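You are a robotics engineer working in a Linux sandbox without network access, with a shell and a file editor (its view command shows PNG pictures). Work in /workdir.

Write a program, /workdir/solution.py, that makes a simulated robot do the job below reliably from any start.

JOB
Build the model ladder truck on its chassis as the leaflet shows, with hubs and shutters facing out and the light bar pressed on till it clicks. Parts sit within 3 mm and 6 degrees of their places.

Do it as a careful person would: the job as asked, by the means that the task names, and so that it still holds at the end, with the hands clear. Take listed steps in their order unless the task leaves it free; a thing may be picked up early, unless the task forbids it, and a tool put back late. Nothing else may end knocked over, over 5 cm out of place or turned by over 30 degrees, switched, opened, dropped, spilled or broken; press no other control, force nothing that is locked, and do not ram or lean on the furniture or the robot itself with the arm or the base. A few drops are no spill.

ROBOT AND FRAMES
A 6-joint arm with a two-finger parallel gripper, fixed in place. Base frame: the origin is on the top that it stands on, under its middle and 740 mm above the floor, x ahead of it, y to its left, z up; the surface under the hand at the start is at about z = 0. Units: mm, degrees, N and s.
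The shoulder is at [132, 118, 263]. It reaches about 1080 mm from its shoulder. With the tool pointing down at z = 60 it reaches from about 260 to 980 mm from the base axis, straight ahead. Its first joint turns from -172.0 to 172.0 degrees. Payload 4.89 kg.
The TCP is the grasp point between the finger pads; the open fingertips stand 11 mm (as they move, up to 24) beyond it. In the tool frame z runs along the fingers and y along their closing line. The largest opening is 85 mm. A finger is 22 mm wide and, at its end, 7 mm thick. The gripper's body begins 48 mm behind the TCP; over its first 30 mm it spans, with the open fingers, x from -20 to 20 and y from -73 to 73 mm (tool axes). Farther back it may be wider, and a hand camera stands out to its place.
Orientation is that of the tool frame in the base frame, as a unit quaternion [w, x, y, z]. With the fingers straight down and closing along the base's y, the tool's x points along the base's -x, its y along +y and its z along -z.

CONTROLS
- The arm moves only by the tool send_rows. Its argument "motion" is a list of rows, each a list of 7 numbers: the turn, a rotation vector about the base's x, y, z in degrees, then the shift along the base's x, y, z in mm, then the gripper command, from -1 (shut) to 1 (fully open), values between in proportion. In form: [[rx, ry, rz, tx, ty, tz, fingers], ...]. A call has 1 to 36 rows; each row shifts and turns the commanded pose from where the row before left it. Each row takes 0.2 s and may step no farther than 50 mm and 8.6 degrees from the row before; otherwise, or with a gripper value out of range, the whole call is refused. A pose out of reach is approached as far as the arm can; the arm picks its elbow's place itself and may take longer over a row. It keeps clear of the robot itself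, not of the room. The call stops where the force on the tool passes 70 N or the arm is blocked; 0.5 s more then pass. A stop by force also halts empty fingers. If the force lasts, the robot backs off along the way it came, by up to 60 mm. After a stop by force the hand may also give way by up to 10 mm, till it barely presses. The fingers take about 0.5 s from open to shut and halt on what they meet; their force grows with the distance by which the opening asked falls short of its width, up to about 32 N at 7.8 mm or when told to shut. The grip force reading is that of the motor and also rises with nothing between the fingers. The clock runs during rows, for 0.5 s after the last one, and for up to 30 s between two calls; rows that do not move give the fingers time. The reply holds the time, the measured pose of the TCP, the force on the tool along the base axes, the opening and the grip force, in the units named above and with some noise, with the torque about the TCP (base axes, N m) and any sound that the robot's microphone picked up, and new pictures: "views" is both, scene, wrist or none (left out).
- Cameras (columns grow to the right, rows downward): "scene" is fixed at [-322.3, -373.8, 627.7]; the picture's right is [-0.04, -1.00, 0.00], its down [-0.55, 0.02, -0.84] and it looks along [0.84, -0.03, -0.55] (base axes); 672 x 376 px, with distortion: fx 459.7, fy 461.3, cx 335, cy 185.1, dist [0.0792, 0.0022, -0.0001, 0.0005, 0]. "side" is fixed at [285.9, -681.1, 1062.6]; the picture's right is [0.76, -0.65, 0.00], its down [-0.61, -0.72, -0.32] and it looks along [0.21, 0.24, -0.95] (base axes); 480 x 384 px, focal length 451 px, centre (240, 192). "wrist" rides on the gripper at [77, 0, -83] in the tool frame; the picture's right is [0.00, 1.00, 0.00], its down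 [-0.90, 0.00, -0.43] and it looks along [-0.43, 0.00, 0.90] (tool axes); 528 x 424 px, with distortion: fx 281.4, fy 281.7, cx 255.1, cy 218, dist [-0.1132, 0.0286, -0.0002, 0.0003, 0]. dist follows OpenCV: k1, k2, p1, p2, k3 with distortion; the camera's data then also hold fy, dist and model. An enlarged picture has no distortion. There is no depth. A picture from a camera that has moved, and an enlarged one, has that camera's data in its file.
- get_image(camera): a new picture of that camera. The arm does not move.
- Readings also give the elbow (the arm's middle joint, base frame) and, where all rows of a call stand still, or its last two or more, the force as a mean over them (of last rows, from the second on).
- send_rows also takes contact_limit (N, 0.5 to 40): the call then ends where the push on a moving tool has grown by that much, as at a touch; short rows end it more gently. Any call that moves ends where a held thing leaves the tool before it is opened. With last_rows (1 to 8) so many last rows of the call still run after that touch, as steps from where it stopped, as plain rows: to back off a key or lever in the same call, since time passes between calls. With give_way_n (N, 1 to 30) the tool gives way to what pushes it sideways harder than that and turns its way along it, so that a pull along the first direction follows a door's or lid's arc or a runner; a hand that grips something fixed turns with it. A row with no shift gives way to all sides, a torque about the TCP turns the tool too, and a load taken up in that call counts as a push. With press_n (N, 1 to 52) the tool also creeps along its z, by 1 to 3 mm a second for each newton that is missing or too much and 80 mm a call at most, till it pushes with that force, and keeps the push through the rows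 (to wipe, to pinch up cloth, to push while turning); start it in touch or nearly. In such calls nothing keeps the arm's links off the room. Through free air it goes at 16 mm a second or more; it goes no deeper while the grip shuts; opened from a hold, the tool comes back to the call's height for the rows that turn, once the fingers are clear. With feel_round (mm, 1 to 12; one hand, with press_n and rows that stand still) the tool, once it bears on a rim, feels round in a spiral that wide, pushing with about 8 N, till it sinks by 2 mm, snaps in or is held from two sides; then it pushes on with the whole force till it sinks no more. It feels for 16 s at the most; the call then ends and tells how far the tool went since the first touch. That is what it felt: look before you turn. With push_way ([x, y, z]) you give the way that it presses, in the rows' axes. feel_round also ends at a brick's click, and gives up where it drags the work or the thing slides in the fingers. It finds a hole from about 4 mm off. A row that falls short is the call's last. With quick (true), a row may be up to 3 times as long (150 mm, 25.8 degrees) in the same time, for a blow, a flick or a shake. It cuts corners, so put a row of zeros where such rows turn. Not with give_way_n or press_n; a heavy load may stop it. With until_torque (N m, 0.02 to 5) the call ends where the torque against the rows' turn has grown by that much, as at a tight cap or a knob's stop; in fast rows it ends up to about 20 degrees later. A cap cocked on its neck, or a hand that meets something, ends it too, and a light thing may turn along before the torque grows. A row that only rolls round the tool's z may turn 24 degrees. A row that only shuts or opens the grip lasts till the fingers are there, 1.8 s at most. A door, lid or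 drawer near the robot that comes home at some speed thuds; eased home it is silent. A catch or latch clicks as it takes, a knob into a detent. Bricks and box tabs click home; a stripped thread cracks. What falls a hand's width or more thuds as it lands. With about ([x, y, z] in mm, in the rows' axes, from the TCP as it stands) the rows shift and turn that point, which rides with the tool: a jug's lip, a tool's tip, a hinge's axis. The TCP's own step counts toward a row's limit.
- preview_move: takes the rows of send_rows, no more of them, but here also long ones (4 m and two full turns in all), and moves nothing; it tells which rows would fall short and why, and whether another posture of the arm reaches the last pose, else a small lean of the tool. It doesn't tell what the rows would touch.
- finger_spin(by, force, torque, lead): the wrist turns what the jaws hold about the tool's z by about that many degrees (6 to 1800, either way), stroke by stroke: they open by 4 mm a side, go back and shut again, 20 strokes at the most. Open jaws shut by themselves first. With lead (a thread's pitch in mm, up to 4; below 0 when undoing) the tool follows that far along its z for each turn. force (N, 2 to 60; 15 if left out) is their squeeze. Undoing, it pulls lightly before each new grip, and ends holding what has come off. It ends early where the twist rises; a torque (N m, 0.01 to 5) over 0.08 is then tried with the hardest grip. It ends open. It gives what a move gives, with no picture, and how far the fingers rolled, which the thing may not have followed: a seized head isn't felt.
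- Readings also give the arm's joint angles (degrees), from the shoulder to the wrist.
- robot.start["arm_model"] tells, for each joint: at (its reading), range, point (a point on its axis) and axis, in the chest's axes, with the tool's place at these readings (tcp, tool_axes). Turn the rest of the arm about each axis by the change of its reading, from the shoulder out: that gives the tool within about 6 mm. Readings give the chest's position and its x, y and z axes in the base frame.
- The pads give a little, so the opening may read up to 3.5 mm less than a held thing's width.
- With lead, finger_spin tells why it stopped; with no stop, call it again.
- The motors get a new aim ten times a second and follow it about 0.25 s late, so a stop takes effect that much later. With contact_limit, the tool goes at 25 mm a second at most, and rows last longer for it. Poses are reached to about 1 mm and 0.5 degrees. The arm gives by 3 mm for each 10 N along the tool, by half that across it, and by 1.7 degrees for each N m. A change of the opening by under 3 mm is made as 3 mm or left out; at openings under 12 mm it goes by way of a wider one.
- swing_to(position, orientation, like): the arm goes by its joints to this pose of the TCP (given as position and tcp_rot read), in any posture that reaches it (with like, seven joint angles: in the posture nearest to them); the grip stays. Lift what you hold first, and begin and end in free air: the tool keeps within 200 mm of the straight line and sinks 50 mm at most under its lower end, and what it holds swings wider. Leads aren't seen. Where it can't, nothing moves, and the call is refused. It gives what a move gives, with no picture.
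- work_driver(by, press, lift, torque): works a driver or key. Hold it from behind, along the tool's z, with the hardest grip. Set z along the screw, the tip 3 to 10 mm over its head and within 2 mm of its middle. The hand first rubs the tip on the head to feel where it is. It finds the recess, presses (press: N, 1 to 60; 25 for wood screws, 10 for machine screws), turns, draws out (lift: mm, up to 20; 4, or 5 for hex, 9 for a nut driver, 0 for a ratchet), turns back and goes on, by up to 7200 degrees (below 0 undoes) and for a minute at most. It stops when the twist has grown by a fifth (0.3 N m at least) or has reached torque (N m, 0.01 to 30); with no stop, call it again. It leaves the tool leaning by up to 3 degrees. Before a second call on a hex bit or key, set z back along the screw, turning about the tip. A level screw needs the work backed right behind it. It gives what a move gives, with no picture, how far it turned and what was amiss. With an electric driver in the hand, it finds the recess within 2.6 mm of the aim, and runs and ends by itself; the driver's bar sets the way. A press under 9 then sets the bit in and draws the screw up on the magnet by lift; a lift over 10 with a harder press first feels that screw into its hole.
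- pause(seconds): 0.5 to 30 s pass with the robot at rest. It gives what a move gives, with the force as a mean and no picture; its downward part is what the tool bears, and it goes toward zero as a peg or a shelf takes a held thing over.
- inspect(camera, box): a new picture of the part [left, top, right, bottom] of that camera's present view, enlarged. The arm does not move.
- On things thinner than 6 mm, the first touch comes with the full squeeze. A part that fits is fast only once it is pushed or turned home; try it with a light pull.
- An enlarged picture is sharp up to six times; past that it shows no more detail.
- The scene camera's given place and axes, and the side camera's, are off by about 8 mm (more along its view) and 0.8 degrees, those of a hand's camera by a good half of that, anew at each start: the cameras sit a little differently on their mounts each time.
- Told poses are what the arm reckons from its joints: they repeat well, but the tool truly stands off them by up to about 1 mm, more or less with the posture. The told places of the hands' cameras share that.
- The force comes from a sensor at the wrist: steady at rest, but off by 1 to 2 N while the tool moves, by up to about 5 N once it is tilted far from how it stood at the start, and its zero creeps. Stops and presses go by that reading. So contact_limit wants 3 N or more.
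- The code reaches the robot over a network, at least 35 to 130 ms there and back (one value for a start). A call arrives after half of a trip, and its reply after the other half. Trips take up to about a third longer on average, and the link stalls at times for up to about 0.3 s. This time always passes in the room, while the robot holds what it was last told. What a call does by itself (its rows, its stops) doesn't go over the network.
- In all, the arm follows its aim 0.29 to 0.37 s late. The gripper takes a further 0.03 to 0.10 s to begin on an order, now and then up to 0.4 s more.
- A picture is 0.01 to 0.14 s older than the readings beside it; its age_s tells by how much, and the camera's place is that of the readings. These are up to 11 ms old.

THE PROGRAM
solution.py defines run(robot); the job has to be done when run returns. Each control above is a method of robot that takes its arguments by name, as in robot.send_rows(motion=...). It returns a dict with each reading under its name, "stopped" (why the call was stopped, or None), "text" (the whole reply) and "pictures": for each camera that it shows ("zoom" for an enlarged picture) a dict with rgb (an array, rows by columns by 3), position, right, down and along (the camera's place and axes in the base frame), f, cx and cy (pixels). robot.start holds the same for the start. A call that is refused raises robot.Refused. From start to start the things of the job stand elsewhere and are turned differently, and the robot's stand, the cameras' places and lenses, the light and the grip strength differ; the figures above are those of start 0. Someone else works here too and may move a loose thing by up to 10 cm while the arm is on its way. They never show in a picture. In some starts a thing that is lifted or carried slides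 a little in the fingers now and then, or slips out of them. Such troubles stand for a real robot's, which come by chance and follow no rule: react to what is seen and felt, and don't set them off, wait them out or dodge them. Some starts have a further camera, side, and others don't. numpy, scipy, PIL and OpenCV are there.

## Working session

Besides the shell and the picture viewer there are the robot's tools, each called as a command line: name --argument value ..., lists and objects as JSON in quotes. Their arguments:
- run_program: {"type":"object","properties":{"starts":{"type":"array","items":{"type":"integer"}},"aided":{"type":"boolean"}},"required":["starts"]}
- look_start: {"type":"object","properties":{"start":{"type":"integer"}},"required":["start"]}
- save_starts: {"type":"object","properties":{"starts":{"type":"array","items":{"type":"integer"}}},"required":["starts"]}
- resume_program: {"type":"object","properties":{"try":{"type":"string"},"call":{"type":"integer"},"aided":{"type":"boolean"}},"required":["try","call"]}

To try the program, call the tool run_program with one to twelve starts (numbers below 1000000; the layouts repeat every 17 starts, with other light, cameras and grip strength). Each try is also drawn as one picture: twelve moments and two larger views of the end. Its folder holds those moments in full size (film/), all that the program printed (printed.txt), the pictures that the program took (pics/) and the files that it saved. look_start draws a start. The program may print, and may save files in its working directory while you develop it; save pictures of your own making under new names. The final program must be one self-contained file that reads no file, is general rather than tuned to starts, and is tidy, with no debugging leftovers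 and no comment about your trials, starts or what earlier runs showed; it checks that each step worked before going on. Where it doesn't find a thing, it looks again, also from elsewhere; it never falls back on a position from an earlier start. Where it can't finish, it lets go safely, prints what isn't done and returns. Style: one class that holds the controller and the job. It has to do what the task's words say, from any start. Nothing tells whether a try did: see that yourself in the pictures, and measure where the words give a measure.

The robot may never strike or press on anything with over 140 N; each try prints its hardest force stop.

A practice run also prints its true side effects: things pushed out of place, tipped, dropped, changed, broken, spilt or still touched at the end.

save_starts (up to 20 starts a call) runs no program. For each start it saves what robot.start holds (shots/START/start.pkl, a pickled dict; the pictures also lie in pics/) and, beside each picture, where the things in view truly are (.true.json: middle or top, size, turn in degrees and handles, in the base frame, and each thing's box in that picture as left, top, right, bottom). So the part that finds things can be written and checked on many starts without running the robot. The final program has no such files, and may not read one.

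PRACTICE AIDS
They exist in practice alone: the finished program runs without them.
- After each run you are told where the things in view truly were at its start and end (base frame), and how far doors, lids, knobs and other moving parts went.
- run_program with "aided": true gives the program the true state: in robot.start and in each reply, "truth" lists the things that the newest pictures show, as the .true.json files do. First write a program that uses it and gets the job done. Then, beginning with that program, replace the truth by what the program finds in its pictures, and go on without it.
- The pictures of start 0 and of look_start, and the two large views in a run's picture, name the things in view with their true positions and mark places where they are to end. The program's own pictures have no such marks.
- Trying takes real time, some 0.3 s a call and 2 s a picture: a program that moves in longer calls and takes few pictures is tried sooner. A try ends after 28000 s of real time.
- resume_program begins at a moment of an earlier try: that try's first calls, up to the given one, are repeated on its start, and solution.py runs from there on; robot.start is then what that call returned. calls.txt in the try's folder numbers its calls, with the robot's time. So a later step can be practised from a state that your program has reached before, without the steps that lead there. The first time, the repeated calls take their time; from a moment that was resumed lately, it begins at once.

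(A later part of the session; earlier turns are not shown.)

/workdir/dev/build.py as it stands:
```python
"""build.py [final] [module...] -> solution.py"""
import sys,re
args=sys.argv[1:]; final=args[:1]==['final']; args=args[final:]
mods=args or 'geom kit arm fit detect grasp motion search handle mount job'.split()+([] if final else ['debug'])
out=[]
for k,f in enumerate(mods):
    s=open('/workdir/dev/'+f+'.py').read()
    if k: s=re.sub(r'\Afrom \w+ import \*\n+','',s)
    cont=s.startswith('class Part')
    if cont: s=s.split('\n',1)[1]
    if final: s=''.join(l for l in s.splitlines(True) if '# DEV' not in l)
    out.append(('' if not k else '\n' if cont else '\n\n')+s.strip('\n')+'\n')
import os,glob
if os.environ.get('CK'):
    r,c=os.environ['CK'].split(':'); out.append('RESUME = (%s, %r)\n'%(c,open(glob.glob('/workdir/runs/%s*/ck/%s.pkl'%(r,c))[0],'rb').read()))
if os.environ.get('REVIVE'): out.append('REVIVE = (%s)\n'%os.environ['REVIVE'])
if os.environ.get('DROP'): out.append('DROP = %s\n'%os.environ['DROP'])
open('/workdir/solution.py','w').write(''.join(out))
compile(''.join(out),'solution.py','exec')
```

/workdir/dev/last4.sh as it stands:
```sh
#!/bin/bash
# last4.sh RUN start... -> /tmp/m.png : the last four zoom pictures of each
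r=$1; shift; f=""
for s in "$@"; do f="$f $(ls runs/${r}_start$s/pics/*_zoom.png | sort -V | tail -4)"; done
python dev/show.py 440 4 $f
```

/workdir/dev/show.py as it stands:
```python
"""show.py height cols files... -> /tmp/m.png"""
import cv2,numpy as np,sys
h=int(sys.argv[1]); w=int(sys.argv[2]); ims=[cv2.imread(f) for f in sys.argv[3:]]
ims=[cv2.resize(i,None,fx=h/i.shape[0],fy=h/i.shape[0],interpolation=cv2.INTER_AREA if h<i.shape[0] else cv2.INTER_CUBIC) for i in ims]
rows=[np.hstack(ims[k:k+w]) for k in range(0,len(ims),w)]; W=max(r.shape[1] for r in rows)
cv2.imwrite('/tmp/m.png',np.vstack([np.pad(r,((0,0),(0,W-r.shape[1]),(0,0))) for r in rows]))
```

View /tmp/m1.png

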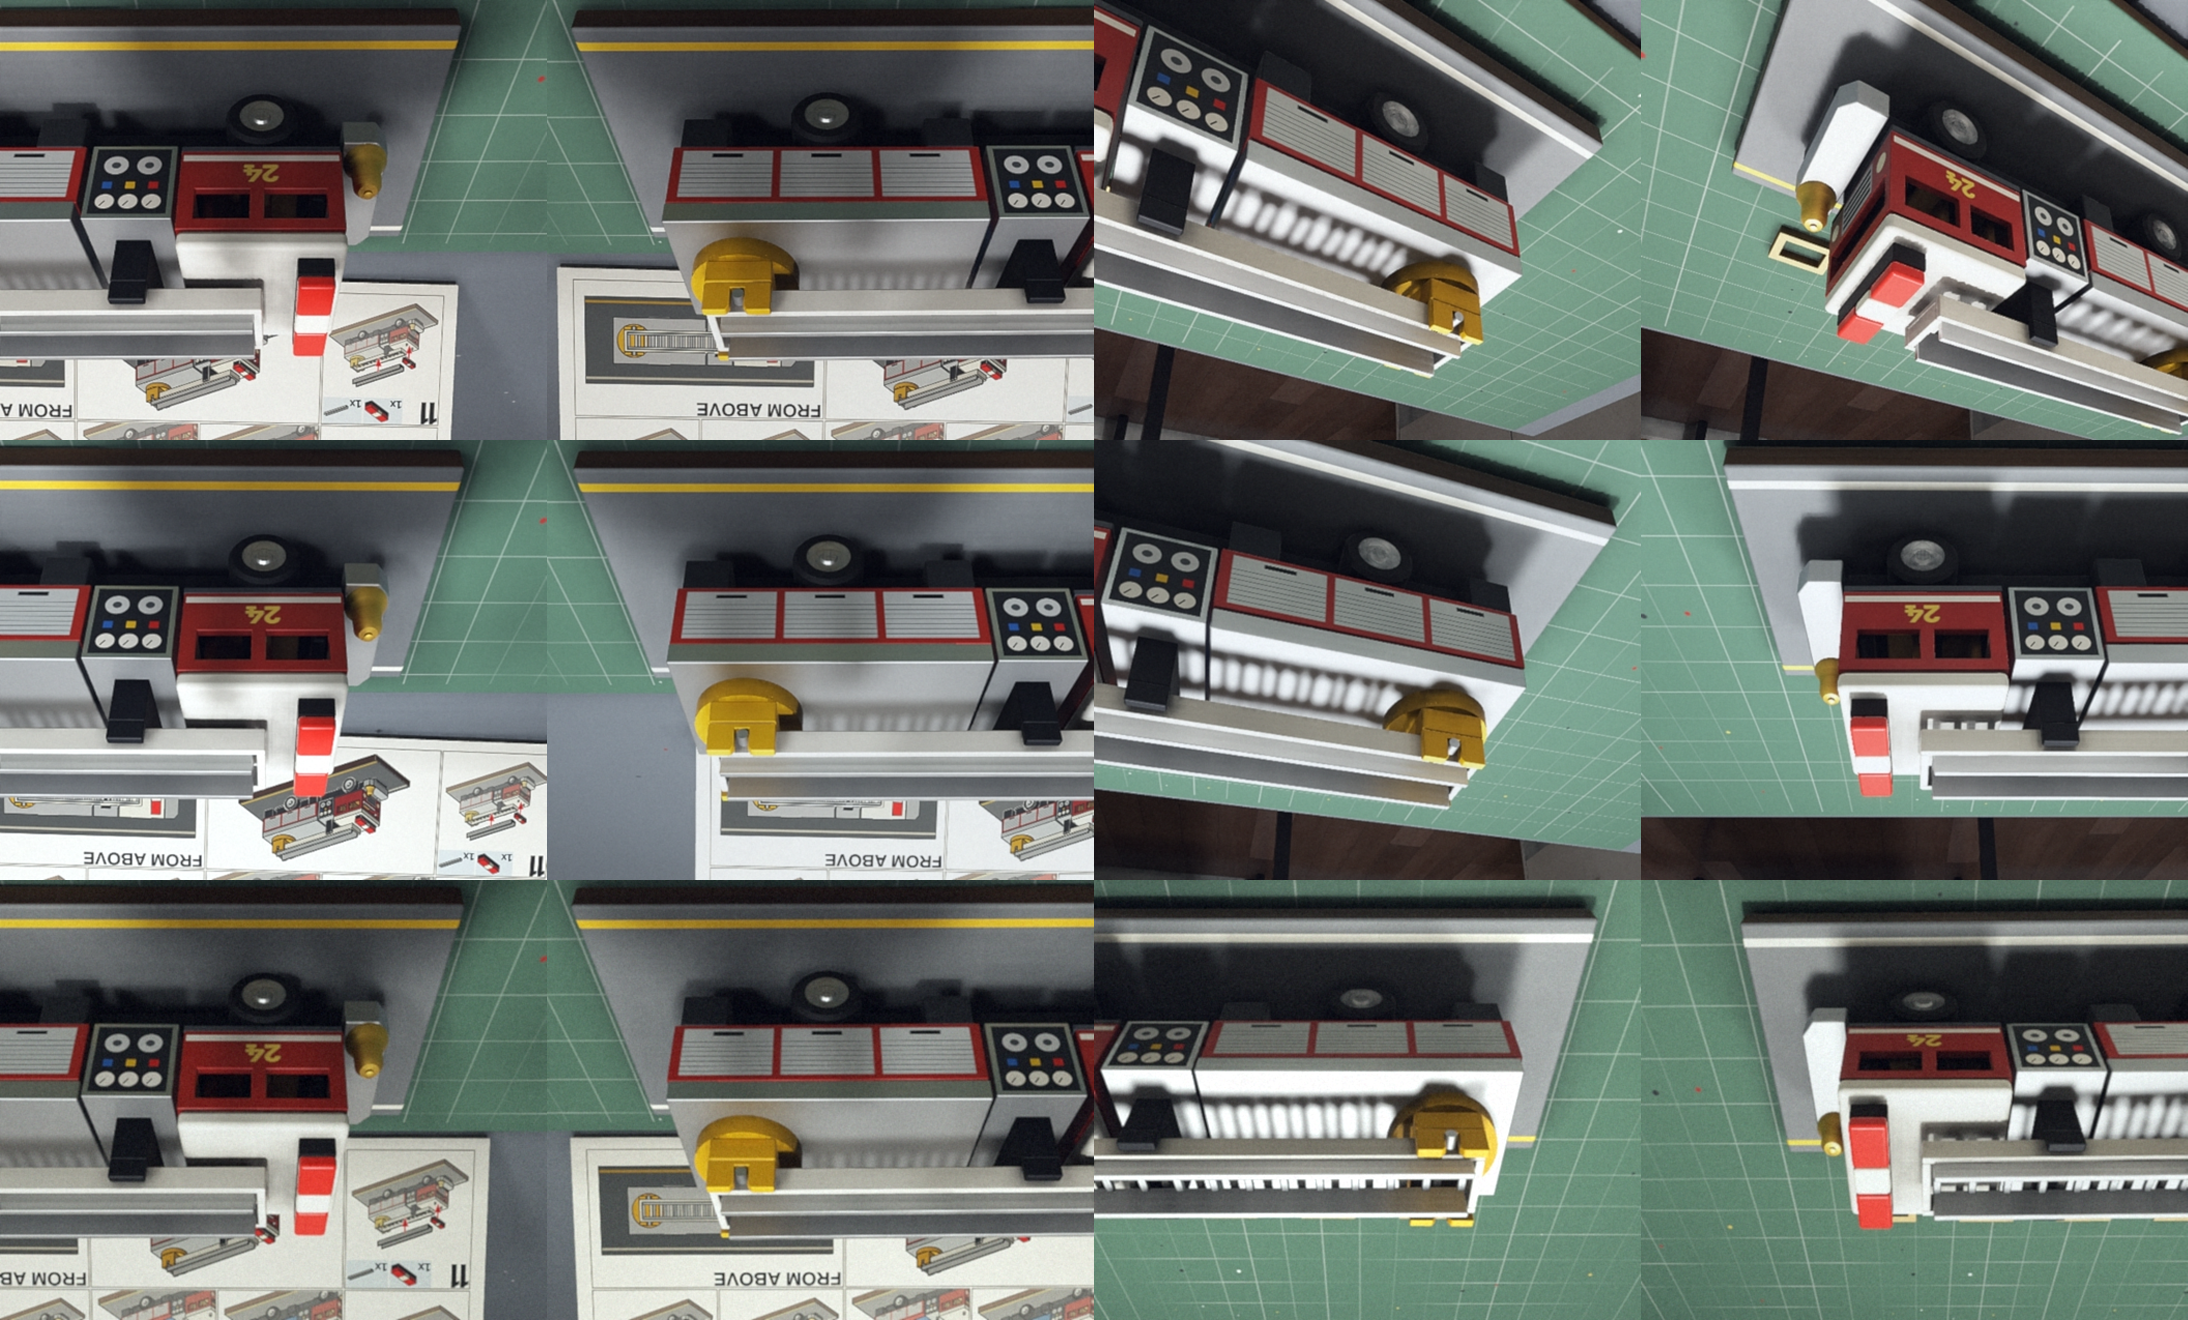

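View /tmp/m2.png

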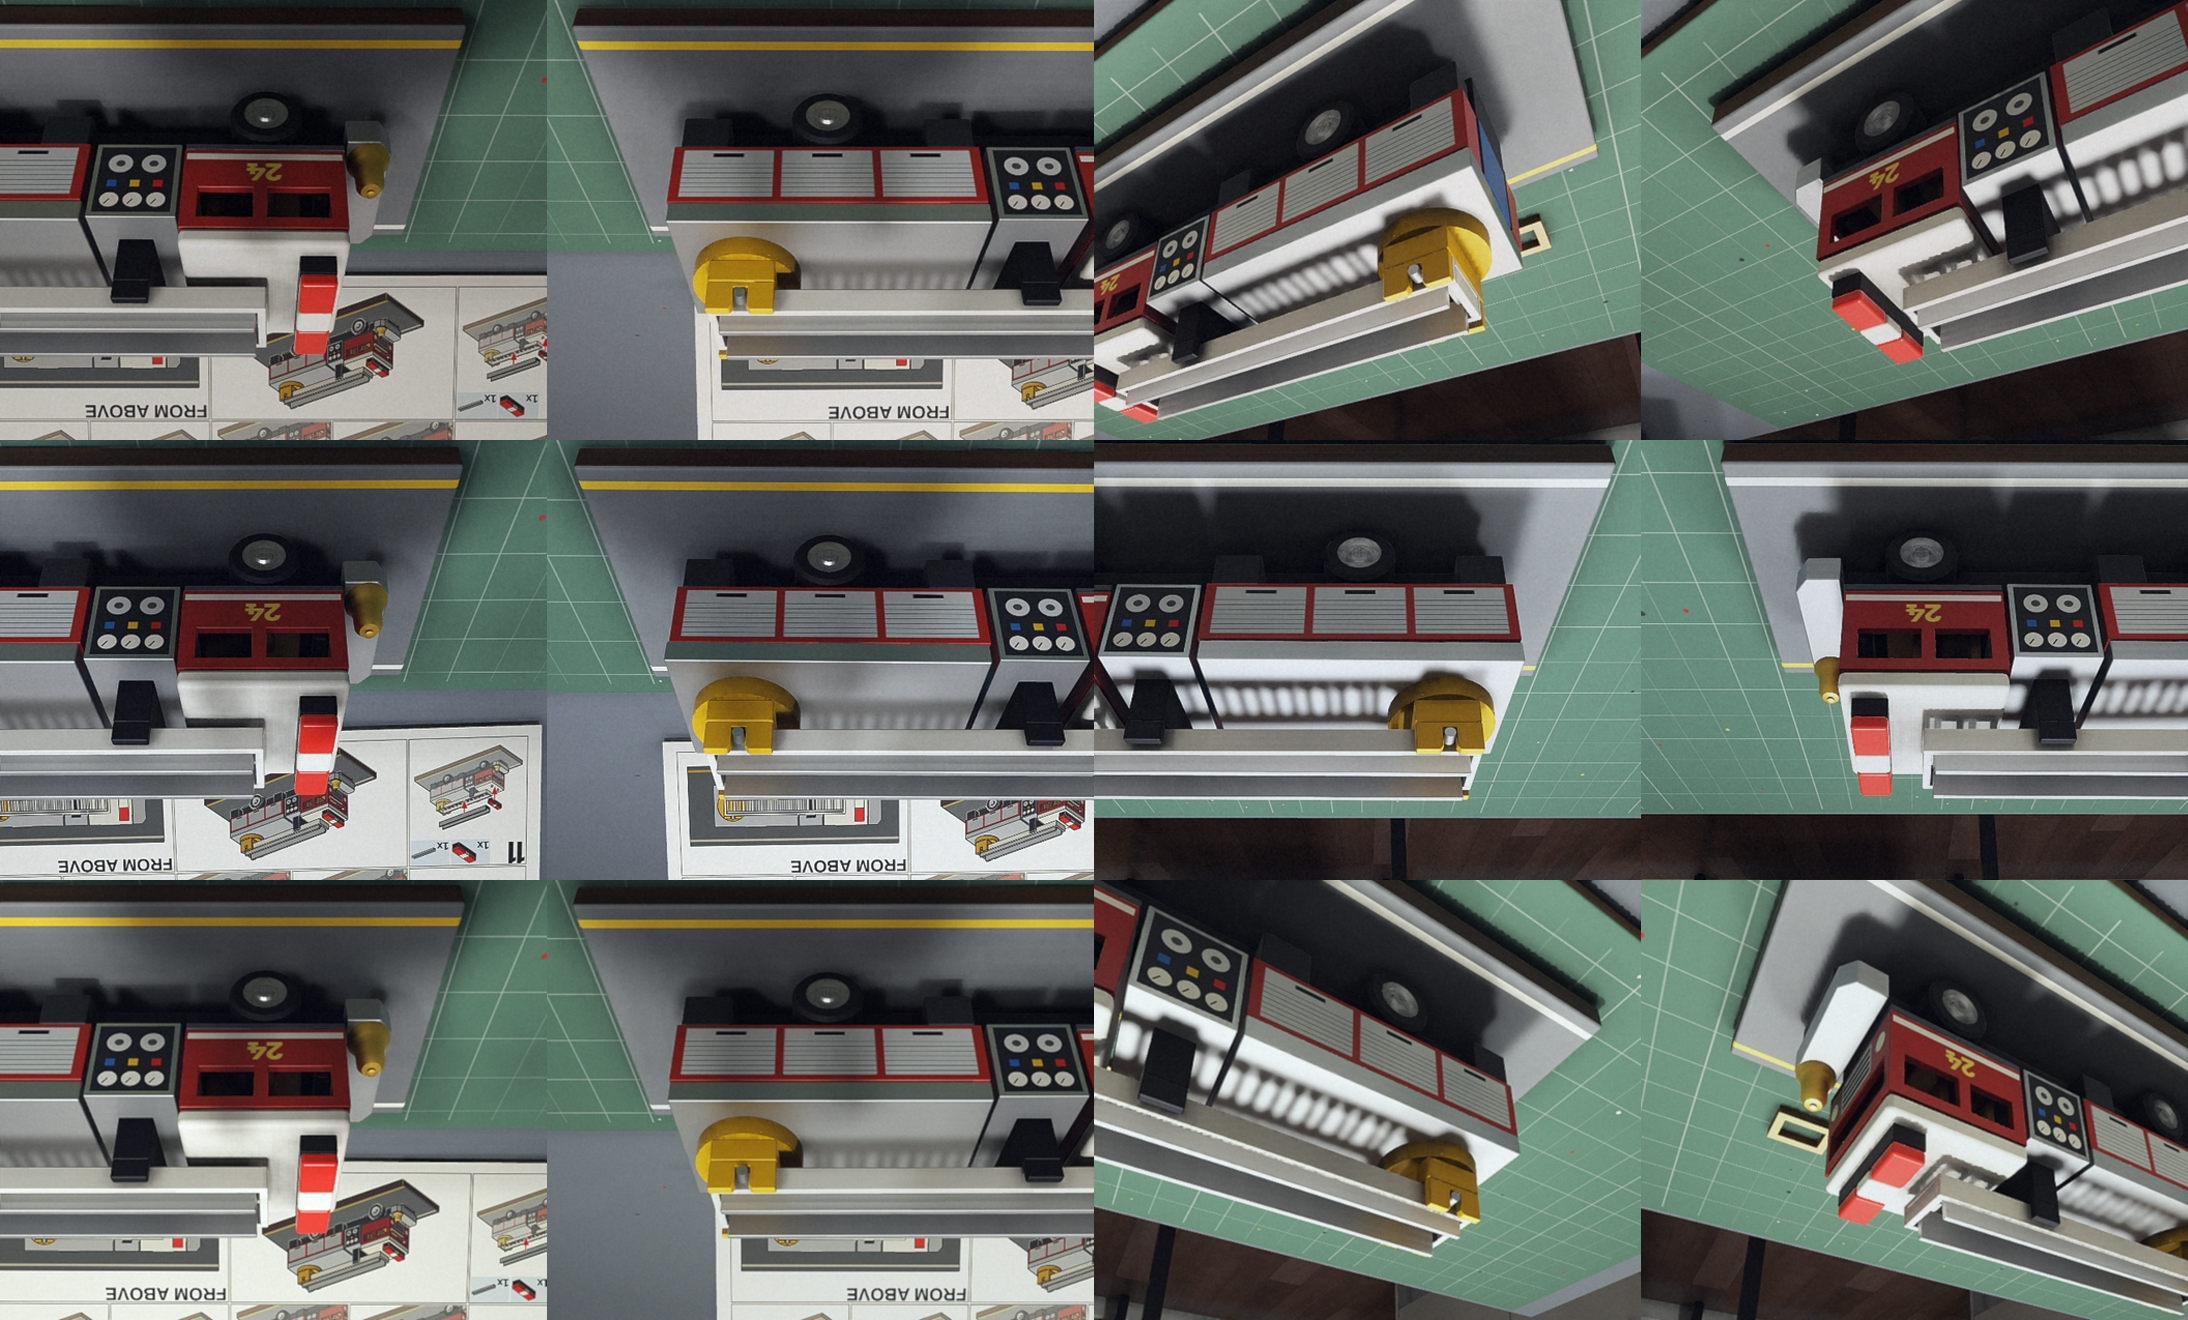

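```bash
cd /workdir; for s in 3411 3413 3414 3415 3416 5101; do echo "== $s: $(grep -c -i 'snap\|click' runs/039_start$s/log.txt)"; grep -h "  press" runs/039_start$s/log.txt | tail -2 | cut -c1-160; done; python dev/build.py final; python dev/lint.py; cmp solution.py /tmp/final.py && echo same; wc -l solution.py; grep -n "DEV\|log(\|snap(\|open(\|pickle\|truth" solution.py | head; cp solution.py dev/final_v2.txt; diff dev/final_v1.txt dev/final_v2.txt
```

```text
== 3411: 2
1087   press 20 0.68 [ 0.4  1.1 20.1] 12.9 
1088   press 28 -2.22 [-1.5  0.7 23.1] 12.9 heard: snap
== 3413: 2
1007   press 12 0.45 [-1.5  0.4 11.9] 48.0 heard: snap
== 3414: 2
1053   press 12 0.68 [-1.8  0.  11.9] 12.8 
1054   press 20 -0.62 [-3.8  1.1 18.9] 12.8 heard: snap
== 3415: 2
867   press 12 1.33 [-1.3  0.5 11.4] 48.0 
868   press 20 0.33 [-3.1  2.5 19.3] 48.0 heard: snap
== 3416: 2
831   press 12 1.24 [-0.9  1.9 11.8] 12.7 
832   press 20 0.24 [-3.1  3.7 19.1] 12.7 heard: snap
== 5101: 2
826   press 20 1.25 [-0.3  0.5 19.5] 47.9 
827   press 28 -0.05 [-3.8  2.  27.8] 47.9 heard: snap
2439 lines; unused ['__init__']
classes ['TruckBuilder']
undefined set()
fields never read set()
same
2439 solution.py
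849:    r, g, b = np.moveaxis(np.log(rgb.astype(np.float32) + 6), -1, 0)
1213:                light = np.log(sample(view.rgb, pixels[seen]).min(-1) + 10.0)
585a586,589
> # The leaflet leans back from its foot, which stands on the table beside a long edge of the mat.
> LEAFLET_WIDTH, LEAFLET_LEAN = 420.0, pose(rotation=turn("x", -26))
> MAT_SIDE = pose((0, MAT_SIZE[1] / 2, -MAT_SIZE[2]))
> 
1193a1198,1220
> def find_leaflet(views, mat):
>     """Pose of the leaflet's foot in the mat's frame, going by its bright margin against the table, or None."""
>     half, foot = LEAFLET_WIDTH / 2, MAT_SIDE
>     rim = [[(x, 0, k) for k in (4, -4)] for x in np.linspace(10 - half, half - 10, 21)]
>     rim += [[(side * (half - k), 0, up) for k in (5, -5)] for side in SIDES for up in range(8, 90, 10)]
>     rim = apply(LEAFLET_LEAN, rim)
>     for ranges in [((-80, 0, 80), range(18, 110, 3), range(-16, 17)), (range(-120, 121, 3), (0,), (0,)),
>                    (range(-6, 7, 2), range(-4, 5), np.arange(-1.5, 1.6, 0.25))]:
>         feet = [foot @ pose((x, y, 0), turn("z", yaw)) for x, y, yaw in itertools.product(*ranges)]
>         points = np.array([apply(mat @ T, rim) for T in feet])
>         contrast, count = np.zeros((2, *points.shape[:2]))
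>         for view in views:
>             pixels = project(view, points)[0]
>             seen = inside(view, pixels, 2).all(-1)
>             if seen.any():
>                 light = np.log(sample(view.rgb, pixels[seen]).min(-1) + 10.0)
>                 contrast[seen] += np.clip(2 * (light[:, 0] - light[:, 1]), -1, 1)
>                 count += seen
>         score = np.mean(contrast / (count + 0.3), 1)
>         foot = feet[score.argmax()]
>     return foot if score.max() > 0.45 else None
> 
> 
1424,1426c1451,1462
< def plan_shove(part, T, site):
<     """Where the shut fingers begin and end a level push that takes a part to where it can be gripped, or None."""
<     grips, middle, options = grips_of(part), apply(T, part.model.middle), []
---
> def pushers(yaw):
>     """Turns of the shut hand for a push along a heading, placed with their tips' foremost and lowest reach at 0."""
>     leans = [turn("x", tilt) for tilt in (0, 10, -10, 20, -20)] + [turn("y", -25)]
>     turns = np.array([pose(rotation=lean @ turn("z", roll) @ DOWN) for lean in leans for roll in range(0, 360, 45)])
>     tips = turns[:, :3, :3] @ np.array([(x * PAD_WIDTH / 2, y * 7.5, tip_reach(0)) for x in SIDES for y in SIDES]).T
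>     turns[:, :3, 3] = -np.c_[tips[:, 0].max(1), tips[:, 1].mean(1), tips[:, 2].min(1)]
>     return pose(rotation=turn("z", yaw)) @ turns
> 
> 
> def shoves(part, T, site):
>     """Level pushes with the shut fingers for which there is room, each with a cost and the pose that it aims at."""
>     middle, obstacles = apply(T, part.model.middle), np.concatenate([site.ground, site.things])
1428,1431c1464,1470
<     tight = min(0.0, clearance(bulk, site.things)) - 1.5
<     for yaw, length in itertools.product(heading(T[:3, np.abs(T[2, :3]).argmin()]) + np.arange(0, 360, 15), (30, 60)):
<         way = turn("z", yaw)[:, 0]
<         local = points @ turn("z", yaw)
---
>     tight = min(0.0, clearance(bulk, obstacles)) - 1.5
>     own, spot = heading(T[:3, np.abs(T[2, :3]).argmin()]), apply(inverse(site.mat), middle)[:2]
>     # A part is kept on the mat or, if it lies beside the leaflet already, on the table there.
>     low, high = np.minimum(25 - MAT_SIZE[:2] / 2, spot - 3), np.maximum(MAT_SIZE[:2] / 2 - 25, spot + 3)
>     high[1] += 70 * (spot[1] > MAT_SIZE[1] / 2)
>     for yaw in np.r_[own + np.arange(0, 360, 15), heading(site.mat[:3, 0]) + np.array([0, 180])]:
>         way, local = turn("z", yaw)[:, 0], points @ turn("z", yaw)
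1433,1449c1472,1503
<         rear = strip[strip[:, 0] < strip[:, 0].min() + 4]
<         swept = moved(np.array([pose(way * s) for s in np.linspace(0, length, 7)]), bulk)
<         off_mat = np.abs(apply(inverse(site.mat), middle + np.outer((0, length), way))[:, :2]) - MAT_SIZE[:2] / 2
<         if clearance(swept, site.things).min() < tight or off_mat[1].max() > max(off_mat[0].max(), -25):
<             continue
<         for depth, roll in itertools.product((3.5, 6.0, 9.0), (0, 90, 180, 270)):
<             behind = strip[:, 0].min() - (7.5 if roll % 180 else PAD_WIDTH / 2) - 4
<             place = middle + way * behind + [0, 0, rear[:, 2].max() - depth + tip_reach(0)]
<             start = pose(place, turn("z", yaw + roll) @ DOWN)
<             tools = np.array([shifted(start, way * s) for s in np.linspace(0, length + 4, 5)])
<             cost = hand_costs(tools, np.zeros(len(tools)), site, [0.0], 1.0)[0].mean() + 12 / depth + length / 30
<             options.append(Record(start=tools[0], end=tools[-1], pose=shifted(T, way * length), cost=cost))
<     options = sorted((o for o in options if np.isfinite(o.cost)), key=lambda o: o.cost)[:60]
<     for option in options:
<         taking = stand_costs(grips, np.ones(len(grips.pose), bool), [option.pose], site, FINGER_PLAY, 1.2)[0]
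<         option.cost += min(30.0, np.min(taking + grips.cost))
<     return min(options, key=lambda o: o.cost, default=None)
---
>         rear, turns, push = strip[strip[:, 0] < strip[:, 0].min() + 4], pushers(yaw), None
>         behind, depths = middle + way * (strip[:, 0].min() - 4), (3.5, 6.0, 9.0)
>         starts = np.concatenate([raised(pose(behind) @ turns, rear[:, 2].max() - depth) for depth in depths])
>         cornered = np.abs((starts[:, :3, 0] @ way) * (starts[:, :3, 1] @ way))
>         price, done = np.repeat(12 / np.array(depths), len(turns)) + 4 * cornered, 0
>         for length in (30, 60, 90, 130, 180, 240, 300):
>             track = np.array([pose(way * s) for s in np.linspace(done, length, 5)])
>             goal, done = apply(inverse(site.mat), middle + way * length)[:2], length
>             if np.any((goal < low) | (goal > high)) or clearance(moved(track, bulk), obstacles).min() < tight:
>                 break
>             tools = (track[:, None] @ starts).reshape(-1, 4, 4)
>             cost = hand_costs(tools, np.zeros(len(tools)), site, [0.0], 1.0)[0].reshape(len(track), -1).mean(0)
>             starts, price, cost = (column[np.isfinite(cost)] for column in (starts, price, cost))
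>             if len(starts) and length <= 90:
>                 k = np.argmin(cost + price)
>                 push = Record(start=starts[k], end=shifted(starts[k], way * (length + 4)), pose=track[-1] @ T,
>                               cost=cost[k] + price[k])
>             if push is None:
>                 break
>             detour = length / 30 + 8 * (not len(starts))
>             yield Record(start=push.start, end=push.end, pose=push.pose, aim=track[-1] @ T, cost=push.cost + detour)
> 
> 
> def plan_shove(part, T, site):
>     """Where the shut fingers begin and end a push that takes a part towards a place where it can be gripped."""
>     grips, best = grips_of(part), None
>     for option in sorted(shoves(part, T, site), key=lambda o: o.cost):
>         if best is None or option.cost < best.cost:
>             taking = stand_costs(grips, np.ones(len(grips.pose), bool), [option.aim], site, FINGER_PLAY, 1.2)[0]
>             option.cost += min(40.0, np.min(taking + grips.cost))
>             best = option if best is None or option.cost < best.cost else best
>     return best
1701,1707c1755,1761
<     def furnish(self, sides):
<         """The mat, the table and the leaflet that leans beside the mat, as obstacles."""
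<         length, width, thickness = MAT_SIZE / [2, 2, 1]
<         ground = blocks((length, width, (-60, 0)), (2000, 2000, (-200, -thickness)))
<         leaflets = [moved(pose((0, (width + 28) * k, -thickness), turn("z", 90 - 90 * k) @ turn("x", -26)),
<                           blocks((218, (0, 60), (0, 325)))) for k in sides]
<         self.room = moved(self.mat, np.concatenate([ground, *leaflets]))
---
>     def furnish(self, foot=None):
>         """The mat, the table and the leaflet, as obstacles; until its foot is found, all the places where it may be."""
>         ground = blocks((*MAT_SIZE[:2] / 2, (-60, 0)), (2000, 2000, (-200, -MAT_SIZE[2])))
>         feet = [foot] if foot is not None else [T @ MAT_SIDE @ pose((x, 15, 0)) for T in about("z", 0, 180)
>                                                 for x in (-110, 110)]
>         sheet = blocks((LEAFLET_WIDTH / 2 + 3, (-2.5, 200), (0, 325)))
>         self.room = moved(self.mat, np.concatenate([ground, *[moved(T @ LEAFLET_LEAN, sheet) for T in feet]]))
1729c1783
<             self.furnish(SIDES)
---
>             self.furnish()
1742c1796,1800
<         self.furnish([1])
---
>         foot = find_leaflet(views, self.mat)
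>         if foot is None:
>             beside = apply(self.mat @ MAT_SIDE, [(x, 40, 0) for x in range(-300, 301, 100)])
>             foot = find_leaflet(self.survey(beside, 20.0), self.mat)
>         self.furnish(foot)
1778d1835
<         leaflet = moved(self.mat, blocks((215, (200, 400), (-20, 100))))
1783c1840
<                 found = detect(plan, KIT["cradled wheel"] if cradled else piece.kind, known, leaflet, fallen)
---
>                 found = detect(plan, KIT["cradled wheel"] if cradled else piece.kind, known, self.room[2:], fallen)
2230c2287
<         if seen.rating < 0.32 or distance > 2.2 or angle > 4.0:
---
>         if seen.rating < 0.32 or distance > 2.6 or angle > 4.0:
2306c2363
<         for attempt in range(14):
---
>         for attempt in range(20):
2333c2390
<             if seen.count > 60 and (seen.rating < 0.32 or exceeds(seen.pose, seat, 2.4, 4.5)):
---
>             if seen.count > 60 and (seen.rating < 0.32 or exceeds(seen.pose, seat, 2.6, 4.5)):
```

run_program --starts '[5100,5102,5104,5106,5107,5112]' --aided false

```text
start 5100: the program ran to its end; ended at 1292 s after 977 calls; force stops 0; side effects: none; picture: runs/040_start5100/film.png
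truly, at the start (base frame, mm): model truck chassis middle [590.0, -358.0, 34.0], turned -45.0 degrees; model wheel middle [450.0, -364.0, 23.0], turned -45.0 degrees; model wheel middle [494.0, -408.0, 23.0], turned -45.0 degrees; model wheel middle [538.0, -452.0, 23.0], turned -45.0 degrees; model wheel middle [582.0, -496.0, 23.0], turned -45.0 degrees; silver bumper middle [367.0, -85.0, 18.0], turned -142.0 degrees; cab floor middle [467.0, -180.0, 24.0], turned 180.0 degrees; red cab shell middle [385.0, -260.0, 28.0], turned -62.0 degrees; white cab roof middle [227.0, -309.0, 18.0], turned -110.0 degrees; silver pump house middle [195.0, -228.0, 30.0], turned 103.0 degrees; blue water tank middle [791.0, -503.0, 26.0], turned -45.0 degrees; red side locker middle [750.0, -544.0, 23.0], turned -45.0 degrees; red side locker middle [668.0, -575.0, 23.0], turned 62.0 degrees; silver top deck middle [714.0, -715.0, 17.0], turned 100.0 degrees; yellow ladder pivot middle [533.0, -604.0, 24.0], turned -31.0 degrees; black ladder rest middle [337.0, -106.0, 22.0], turned 40.0 degrees
truly, at the end (base frame, mm): model truck chassis middle [604.0, -330.0, 34.0], turned -44.0 degrees; model wheel middle [658.0, -350.0, 37.0], turned 136.0 degrees; model wheel middle [536.0, -297.0, 37.0], turned -44.0 degrees; model wheel middle [625.0, -384.0, 37.0], turned 136.0 degrees; model wheel middle [569.0, -263.0, 37.0], turned -44.0 degrees; silver bumper middle [523.0, -252.0, 48.0], turned -44.0 degrees; cab floor middle [552.0, -280.0, 68.0], turned -45.0 degrees; red cab shell middle [552.0, -280.0, 75.0], turned -45.0 degrees; white cab roof middle [551.0, -280.0, 99.0], turned -44.0 degrees; silver pump house middle [586.0, -314.0, 74.0], turned 136.0 degrees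; blue water tank middle [641.0, -367.0, 70.0], turned -44.0 degrees; red side locker middle [625.0, -382.0, 67.0], turned -44.0 degrees; red side locker middle [657.0, -351.0, 67.0], turned 136.0 degrees; silver top deck middle [641.0, -367.0, 89.0], turned -44.0 degrees; yellow ladder pivot middle [663.0, -389.0, 105.0], turned -44.0 degrees; black ladder rest middle [586.0, -314.0, 102.0], turned 136.0 degrees
At the wheel: the truck is not where it was.
The truck is built.

start 5102: the program ran to its end; ended at 1342 s after 966 calls; force stops 0; side effects: none; picture: runs/040_start5102/film.png
truly, at the start (base frame, mm): model truck chassis middle [590.0, -428.0, 34.0], turned -45.0 degrees; model wheel middle [450.0, -435.0, 23.0], turned -45.0 degrees; model wheel middle [494.0, -479.0, 23.0], turned -45.0 degrees; model wheel middle [538.0, -522.0, 23.0], turned -45.0 degrees; model wheel middle [582.0, -566.0, 23.0], turned -45.0 degrees; silver bumper middle [276.0, -219.0, 18.0], turned -19.0 degrees; cab floor middle [430.0, -257.0, 24.0], turned 89.0 degrees; red cab shell middle [347.0, -329.0, 28.0], turned -166.0 degrees; white cab roof middle [209.0, -337.0, 18.0], turned -132.0 degrees; silver pump house middle [278.0, -391.0, 30.0], turned 59.0 degrees; blue water tank middle [836.0, -659.0, 26.0], turned -139.0 degrees; red side locker middle [750.0, -614.0, 23.0], turned -45.0 degrees; red side locker middle [716.0, -648.0, 23.0], turned -45.0 degrees; silver top deck middle [667.0, -698.0, 17.0], turned -45.0 degrees; yellow ladder pivot middle [507.0, -674.0, 24.0], turned 172.0 degrees; black ladder rest middle [323.0, -445.0, 22.0], turned 1.0 degrees
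truly, at the end (base frame, mm): model truck chassis middle [590.0, -428.0, 34.0], turned -45.0 degrees; model wheel middle [522.0, -394.0, 37.0], turned -45.0 degrees; model wheel middle [556.0, -361.0, 37.0], turned 135.0 degrees; model wheel middle [610.0, -482.0, 37.0], turned 135.0 degrees; model wheel middle [643.0, -449.0, 37.0], turned -45.0 degrees; silver bumper middle [511.0, -349.0, 48.0], turned -45.0 degrees; cab floor middle [539.0, -378.0, 68.0], turned -45.0 degrees; red cab shell middle [539.0, -378.0, 75.0], turned -45.0 degrees; white cab roof middle [538.0, -378.0, 99.0], turned -45.0 degrees; silver pump house middle [573.0, -412.0, 74.0], turned 135.0 degrees; blue water tank middle [627.0, -465.0, 70.0], turned 135.0 degrees; red side locker middle [611.0, -481.0, 67.0], turned -45.0 degrees; red side locker middle [642.0, -449.0, 67.0], turned 135.0 degrees; silver top deck middle [626.0, -465.0, 89.0], turned -45.0 degrees; yellow ladder pivot middle [649.0, -487.0, 105.0], turned 135.0 degrees; black ladder rest middle [573.0, -412.0, 102.0], turned -45.0 degrees
At the cab roof: the cab roof is not where it was.
The truck is built.

start 5104: the program ran to its end; ended at 1408 s after 959 calls; force stops 0; side effects: none; picture: runs/040_start5104/film.png
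truly, at the start (base frame, mm): model truck chassis middle [590.0, -358.0, 34.0], turned -45.0 degrees; model wheel middle [450.0, -364.0, 23.0], turned -45.0 degrees; model wheel middle [494.0, -408.0, 23.0], turned -45.0 degrees; model wheel middle [538.0, -452.0, 23.0], turned -45.0 degrees; model wheel middle [582.0, -496.0, 23.0], turned -45.0 degrees; silver bumper middle [368.0, -70.0, 18.0], turned 160.0 degrees; cab floor middle [446.0, -100.0, 24.0], turned -14.0 degrees; red cab shell middle [349.0, -228.0, 28.0], turned -45.0 degrees; white cab roof middle [194.0, -274.0, 18.0], turned 55.0 degrees; silver pump house middle [385.0, -375.0, 30.0], turned 135.0 degrees; blue water tank middle [804.0, -537.0, 26.0], turned -48.0 degrees; red side locker middle [833.0, -499.0, 23.0], turned -47.0 degrees; red side locker middle [768.0, -642.0, 23.0], turned -51.0 degrees; silver top deck middle [671.0, -722.0, 17.0], turned -71.0 degrees; yellow ladder pivot middle [308.0, -419.0, 24.0], turned -37.0 degrees; black ladder rest middle [346.0, -302.0, 22.0], turned -140.0 degrees
truly, at the end (base frame, mm): model truck chassis middle [590.0, -358.0, 34.0], turned -45.0 degrees; model wheel middle [522.0, -323.0, 37.0], turned -45.0 degrees; model wheel middle [556.0, -290.0, 37.0], turned 135.0 degrees; model wheel middle [610.0, -411.0, 37.0], turned 135.0 degrees; model wheel middle [643.0, -378.0, 37.0], turned -45.0 degrees; silver bumper middle [511.0, -278.0, 48.0], turned -45.0 degrees; cab floor middle [539.0, -307.0, 68.0], turned -45.0 degrees; red cab shell middle [539.0, -307.0, 75.0], turned -45.0 degrees; white cab roof middle [539.0, -306.0, 99.0], turned -45.0 degrees; silver pump house middle [573.0, -341.0, 74.0], turned 135.0 degrees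; blue water tank middle [627.0, -394.0, 70.0], turned -45.0 degrees; red side locker middle [642.0, -378.0, 67.0], turned 135.0 degrees; red side locker middle [611.0, -411.0, 67.0], turned -45.0 degrees; silver top deck middle [626.0, -394.0, 89.0], turned -45.0 degrees; yellow ladder pivot middle [649.0, -416.0, 105.0], turned -45.0 degrees; black ladder rest middle [573.0, -341.0, 102.0], turned 135.0 degrees
At the locker: the locker does not go on.
The truck is built.

start 5106: the program ran to its end; ended at 1744 s after 1230 calls; force stops 0; side effects: none; picture: runs/040_start5106/film.png
truly, at the start (base frame, mm): model truck chassis middle [770.0, 114.0, 34.0], turned 0.0 degrees; model wheel middle [676.0, 11.0, 23.0], turned 0.0 degrees; model wheel middle [738.0, 11.0, 23.0], turned 0.0 degrees; model wheel middle [800.0, 11.0, 23.0], turned 0.0 degrees; model wheel middle [862.0, 11.0, 23.0], turned 0.0 degrees; silver bumper middle [502.0, 207.0, 16.0], turned 34.0 degrees; cab floor middle [420.0, -54.0, 24.0], turned -180.0 degrees; red cab shell middle [526.0, 28.0, 28.0], turned -64.0 degrees; white cab roof middle [379.0, 112.0, 16.0], turned 75.0 degrees; silver pump house middle [463.0, 122.0, 30.0], turned 118.0 degrees; blue water tank middle [1080.0, 196.0, 26.0], turned 119.0 degrees; red side locker middle [944.0, 114.0, 23.0], turned -89.0 degrees; red side locker middle [1101.0, 42.0, 23.0], turned -3.0 degrees; silver top deck middle [1015.0, -22.0, 17.0], turned 0.0 degrees; yellow ladder pivot middle [993.0, -118.0, 24.0], turned -135.0 degrees; black ladder rest middle [564.0, -129.0, 22.0], turned -126.0 degrees
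truly, at the end (base frame, mm): model truck chassis middle [770.0, 114.0, 34.0], turned 0.0 degrees; model wheel middle [698.0, 90.0, 37.0], turned 0.0 degrees; model wheel middle [698.0, 137.0, 37.0], turned -180.0 degrees; model wheel middle [822.0, 90.0, 37.0], turned -180.0 degrees; model wheel middle [822.0, 137.0, 37.0], turned 0.0 degrees; silver bumper middle [658.0, 114.0, 48.0], turned 0.0 degrees; cab floor middle [698.0, 114.0, 68.0], turned 0.0 degrees; red cab shell middle [698.0, 114.0, 75.0], turned 0.0 degrees; white cab roof middle [699.0, 114.0, 99.0], turned 1.0 degrees; silver pump house middle [746.0, 114.0, 74.0], turned 0.0 degrees; blue water tank middle [823.0, 114.0, 70.0], turned 0.0 degrees; red side locker middle [822.0, 136.0, 67.0], turned 180.0 degrees; red side locker middle [822.0, 91.0, 67.0], turned 0.0 degrees; silver top deck middle [823.0, 114.0, 89.0], turned 0.0 degrees; yellow ladder pivot middle [855.0, 114.0, 105.0], turned 1.0 degrees; black ladder rest middle [746.0, 113.0, 102.0], turned -179.0 degrees
At the bumper: the bumper is not where it was.
At the locker: the locker has slipped out of the fingers.
The truck is built.

start 5107: the program ran to its end; ended at 1743 s after 1217 calls; force stops 0; side effects: none; picture: runs/040_start5107/film.png
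truly, at the start (base frame, mm): model truck chassis middle [661.0, -428.0, 34.0], turned -45.0 degrees; model wheel middle [521.0, -435.0, 23.0], turned -45.0 degrees; model wheel middle [565.0, -479.0, 23.0], turned -45.0 degrees; model wheel middle [609.0, -522.0, 23.0], turned -45.0 degrees; model wheel middle [653.0, -566.0, 23.0], turned -45.0 degrees; silver bumper middle [483.0, -346.0, 18.0], turned 98.0 degrees; cab floor middle [487.0, -232.0, 24.0], turned -45.0 degrees; red cab shell middle [420.0, -298.0, 28.0], turned -45.0 degrees; white cab roof middle [393.0, -467.0, 18.0], turned 88.0 degrees; silver pump house middle [353.0, -207.0, 30.0], turned 61.0 degrees; blue water tank middle [908.0, -611.0, 26.0], turned -41.0 degrees; red side locker middle [821.0, -614.0, 23.0], turned -45.0 degrees; red side locker middle [826.0, -723.0, 23.0], turned 48.0 degrees; silver top deck middle [718.0, -696.0, 17.0], turned -137.0 degrees; yellow ladder pivot middle [604.0, -663.0, 24.0], turned -71.0 degrees; black ladder rest middle [284.0, -349.0, 22.0], turned -61.0 degrees
truly, at the end (base frame, mm): model truck chassis middle [661.0, -428.0, 34.0], turned -45.0 degrees; model wheel middle [593.0, -394.0, 37.0], turned -45.0 degrees; model wheel middle [626.0, -361.0, 37.0], turned 135.0 degrees; model wheel middle [680.0, -483.0, 37.0], turned 135.0 degrees; model wheel middle [714.0, -449.0, 37.0], turned -45.0 degrees; silver bumper middle [582.0, -349.0, 48.0], turned -46.0 degrees; cab floor middle [610.0, -378.0, 68.0], turned -45.0 degrees; red cab shell middle [610.0, -378.0, 75.0], turned -45.0 degrees; white cab roof middle [610.0, -378.0, 99.0], turned -45.0 degrees; silver pump house middle [643.0, -411.0, 74.0], turned -45.0 degrees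; blue water tank middle [698.0, -466.0, 70.0], turned -45.0 degrees; red side locker middle [713.0, -449.0, 67.0], turned 135.0 degrees; red side locker middle [682.0, -481.0, 67.0], turned -45.0 degrees; silver top deck middle [698.0, -466.0, 89.0], turned -45.0 degrees; yellow ladder pivot middle [720.0, -488.0, 105.0], turned -45.0 degrees; black ladder rest middle [643.0, -411.0, 102.0], turned 135.0 degrees
At the cab roof: the cab roof has slipped out of the fingers.
At the locker: the locker has slipped out of the fingers.
At the upper ladder: the upper ladder has slipped out of the fingers.
The truck is built.

start 5112: the program ran to its end; ended at 1545 s after 1122 calls; force stops 0; side effects: none; picture: runs/040_start5112/film.png
truly, at the start (base frame, mm): model truck chassis middle [625.0, -393.0, 34.0], turned -45.0 degrees; model wheel middle [486.0, -399.0, 23.0], turned -45.0 degrees; model wheel middle [530.0, -443.0, 23.0], turned -45.0 degrees; model wheel middle [573.0, -487.0, 23.0], turned -45.0 degrees; model wheel middle [617.0, -531.0, 23.0], turned -45.0 degrees; silver bumper middle [462.0, -191.0, 18.0], turned 18.0 degrees; cab floor middle [344.0, -247.0, 24.0], turned -87.0 degrees; red cab shell middle [216.0, -305.0, 28.0], turned 25.0 degrees; white cab roof middle [383.0, -123.0, 18.0], turned -29.0 degrees; silver pump house middle [415.0, -323.0, 30.0], turned -105.0 degrees; blue water tank middle [817.0, -532.0, 26.0], turned -54.0 degrees; red side locker middle [786.0, -579.0, 23.0], turned -45.0 degrees; red side locker middle [877.0, -626.0, 23.0], turned 51.0 degrees; silver top deck middle [697.0, -693.0, 17.0], turned -87.0 degrees; yellow ladder pivot middle [561.0, -658.0, 24.0], turned 109.0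 degrees; black ladder rest middle [523.0, -140.0, 7.0], turned 167.0 degrees
truly, at the end (base frame, mm): model truck chassis middle [625.0, -393.0, 34.0], turned -45.0 degrees; model wheel middle [558.0, -359.0, 37.0], turned -45.0 degrees; model wheel middle [591.0, -325.0, 37.0], turned 135.0 degrees; model wheel middle [645.0, -447.0, 37.0], turned 135.0 degrees; model wheel middle [679.0, -413.0, 37.0], turned -45.0 degrees; silver bumper middle [546.0, -314.0, 48.0], turned -46.0 degrees; cab floor middle [574.0, -342.0, 68.0], turned -45.0 degrees; red cab shell middle [574.0, -342.0, 75.0], turned -45.0 degrees; white cab roof middle [574.0, -342.0, 99.0], turned -45.0 degrees; silver pump house middle [608.0, -376.0, 74.0], turned 135.0 degrees; blue water tank middle [662.0, -430.0, 70.0], turned -45.0 degrees; red side locker middle [678.0, -414.0, 67.0], turned 135.0 degrees; red side locker middle [646.0, -446.0, 67.0], turned -45.0 degrees; silver top deck middle [662.0, -430.0, 89.0], turned -45.0 degrees; yellow ladder pivot middle [685.0, -452.0, 105.0], turned -45.0 degrees; black ladder rest middle [608.0, -376.0, 102.0], turned 135.0 degrees
At the wheel: the wheel has slipped out of the fingers.
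At the bumper: the bumper is not where it was.
At the locker: the locker has slipped out of the fingers.
At the locker: the locker has slipped out of the fingers.
The truck is built.
```

```bash
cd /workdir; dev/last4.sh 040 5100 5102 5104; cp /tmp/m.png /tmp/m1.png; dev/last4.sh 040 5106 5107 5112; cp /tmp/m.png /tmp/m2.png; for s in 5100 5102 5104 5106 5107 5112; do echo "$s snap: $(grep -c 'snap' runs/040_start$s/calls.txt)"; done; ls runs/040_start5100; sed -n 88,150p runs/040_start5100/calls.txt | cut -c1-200
```

```text
5100 snap: 0
5102 snap: 0
5104 snap: 0
5106 snap: 0
5107 snap: 0
5112 snap: 0
calls.txt
film
film.png
pics
printed.txt
solution.py
88 91.9 s preview_move
89 93.8 s send_rows
90 93.9 s inspect
91 94.0 s preview_move
92 97.0 s send_rows
93 97.1 s inspect
94 98.1 s preview_move
95 98.1 s preview_move
96 100.6 s send_rows
97 100.6 s inspect
98 101.5 s send_rows
99 103.8 s send_rows
100 104.9 s send_rows
101 105.9 s send_rows
102 107.2 s send_rows
103 108.7 s send_rows
104 110.6 s send_rows
105 110.6 s inspect
106 111.2 s preview_move
107 112.7 s send_rows
108 112.8 s inspect
109 116.4 s send_rows
110 116.5 s preview_move
111 119.9 s send_rows
112 120.0 s inspect
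113 120.1 s preview_move
114 121.7 s send_rows
115 121.8 s inspect
116 121.9 s preview_move
117 123.5 s send_rows
118 123.6 s inspect
119 123.7 s preview_move
120 125.5 s send_rows
121 125.6 s inspect
122 125.6 s preview_move
123 127.3 s send_rows
124 127.4 s inspect
125 127.5 s preview_move
126 129.2 s send_rows
127 129.3 s inspect
128 129.3 s preview_move
129 131.2 s send_rows
130 131.2 s inspect
131 131.3 s preview_move
132 133.0 s send_rows
133 133.0 s inspect
134 133.1 s preview_move
135 134.8 s send_rows
136 134.8 s inspect
137 134.9 s preview_move
138 136.8 s send_rows
139 136.8 s inspect
140 136.9 s preview_move
141 138.6 s send_rows
142 138.6 s inspect
143 138.7 s preview_move
144 140.4 s send_rows
145 140.4 s inspect
146 140.5 s preview_move
147 142.3 s send_rows
148 142.4 s inspect
149 142.5 s preview_move
150 144.1 s send_rows
```

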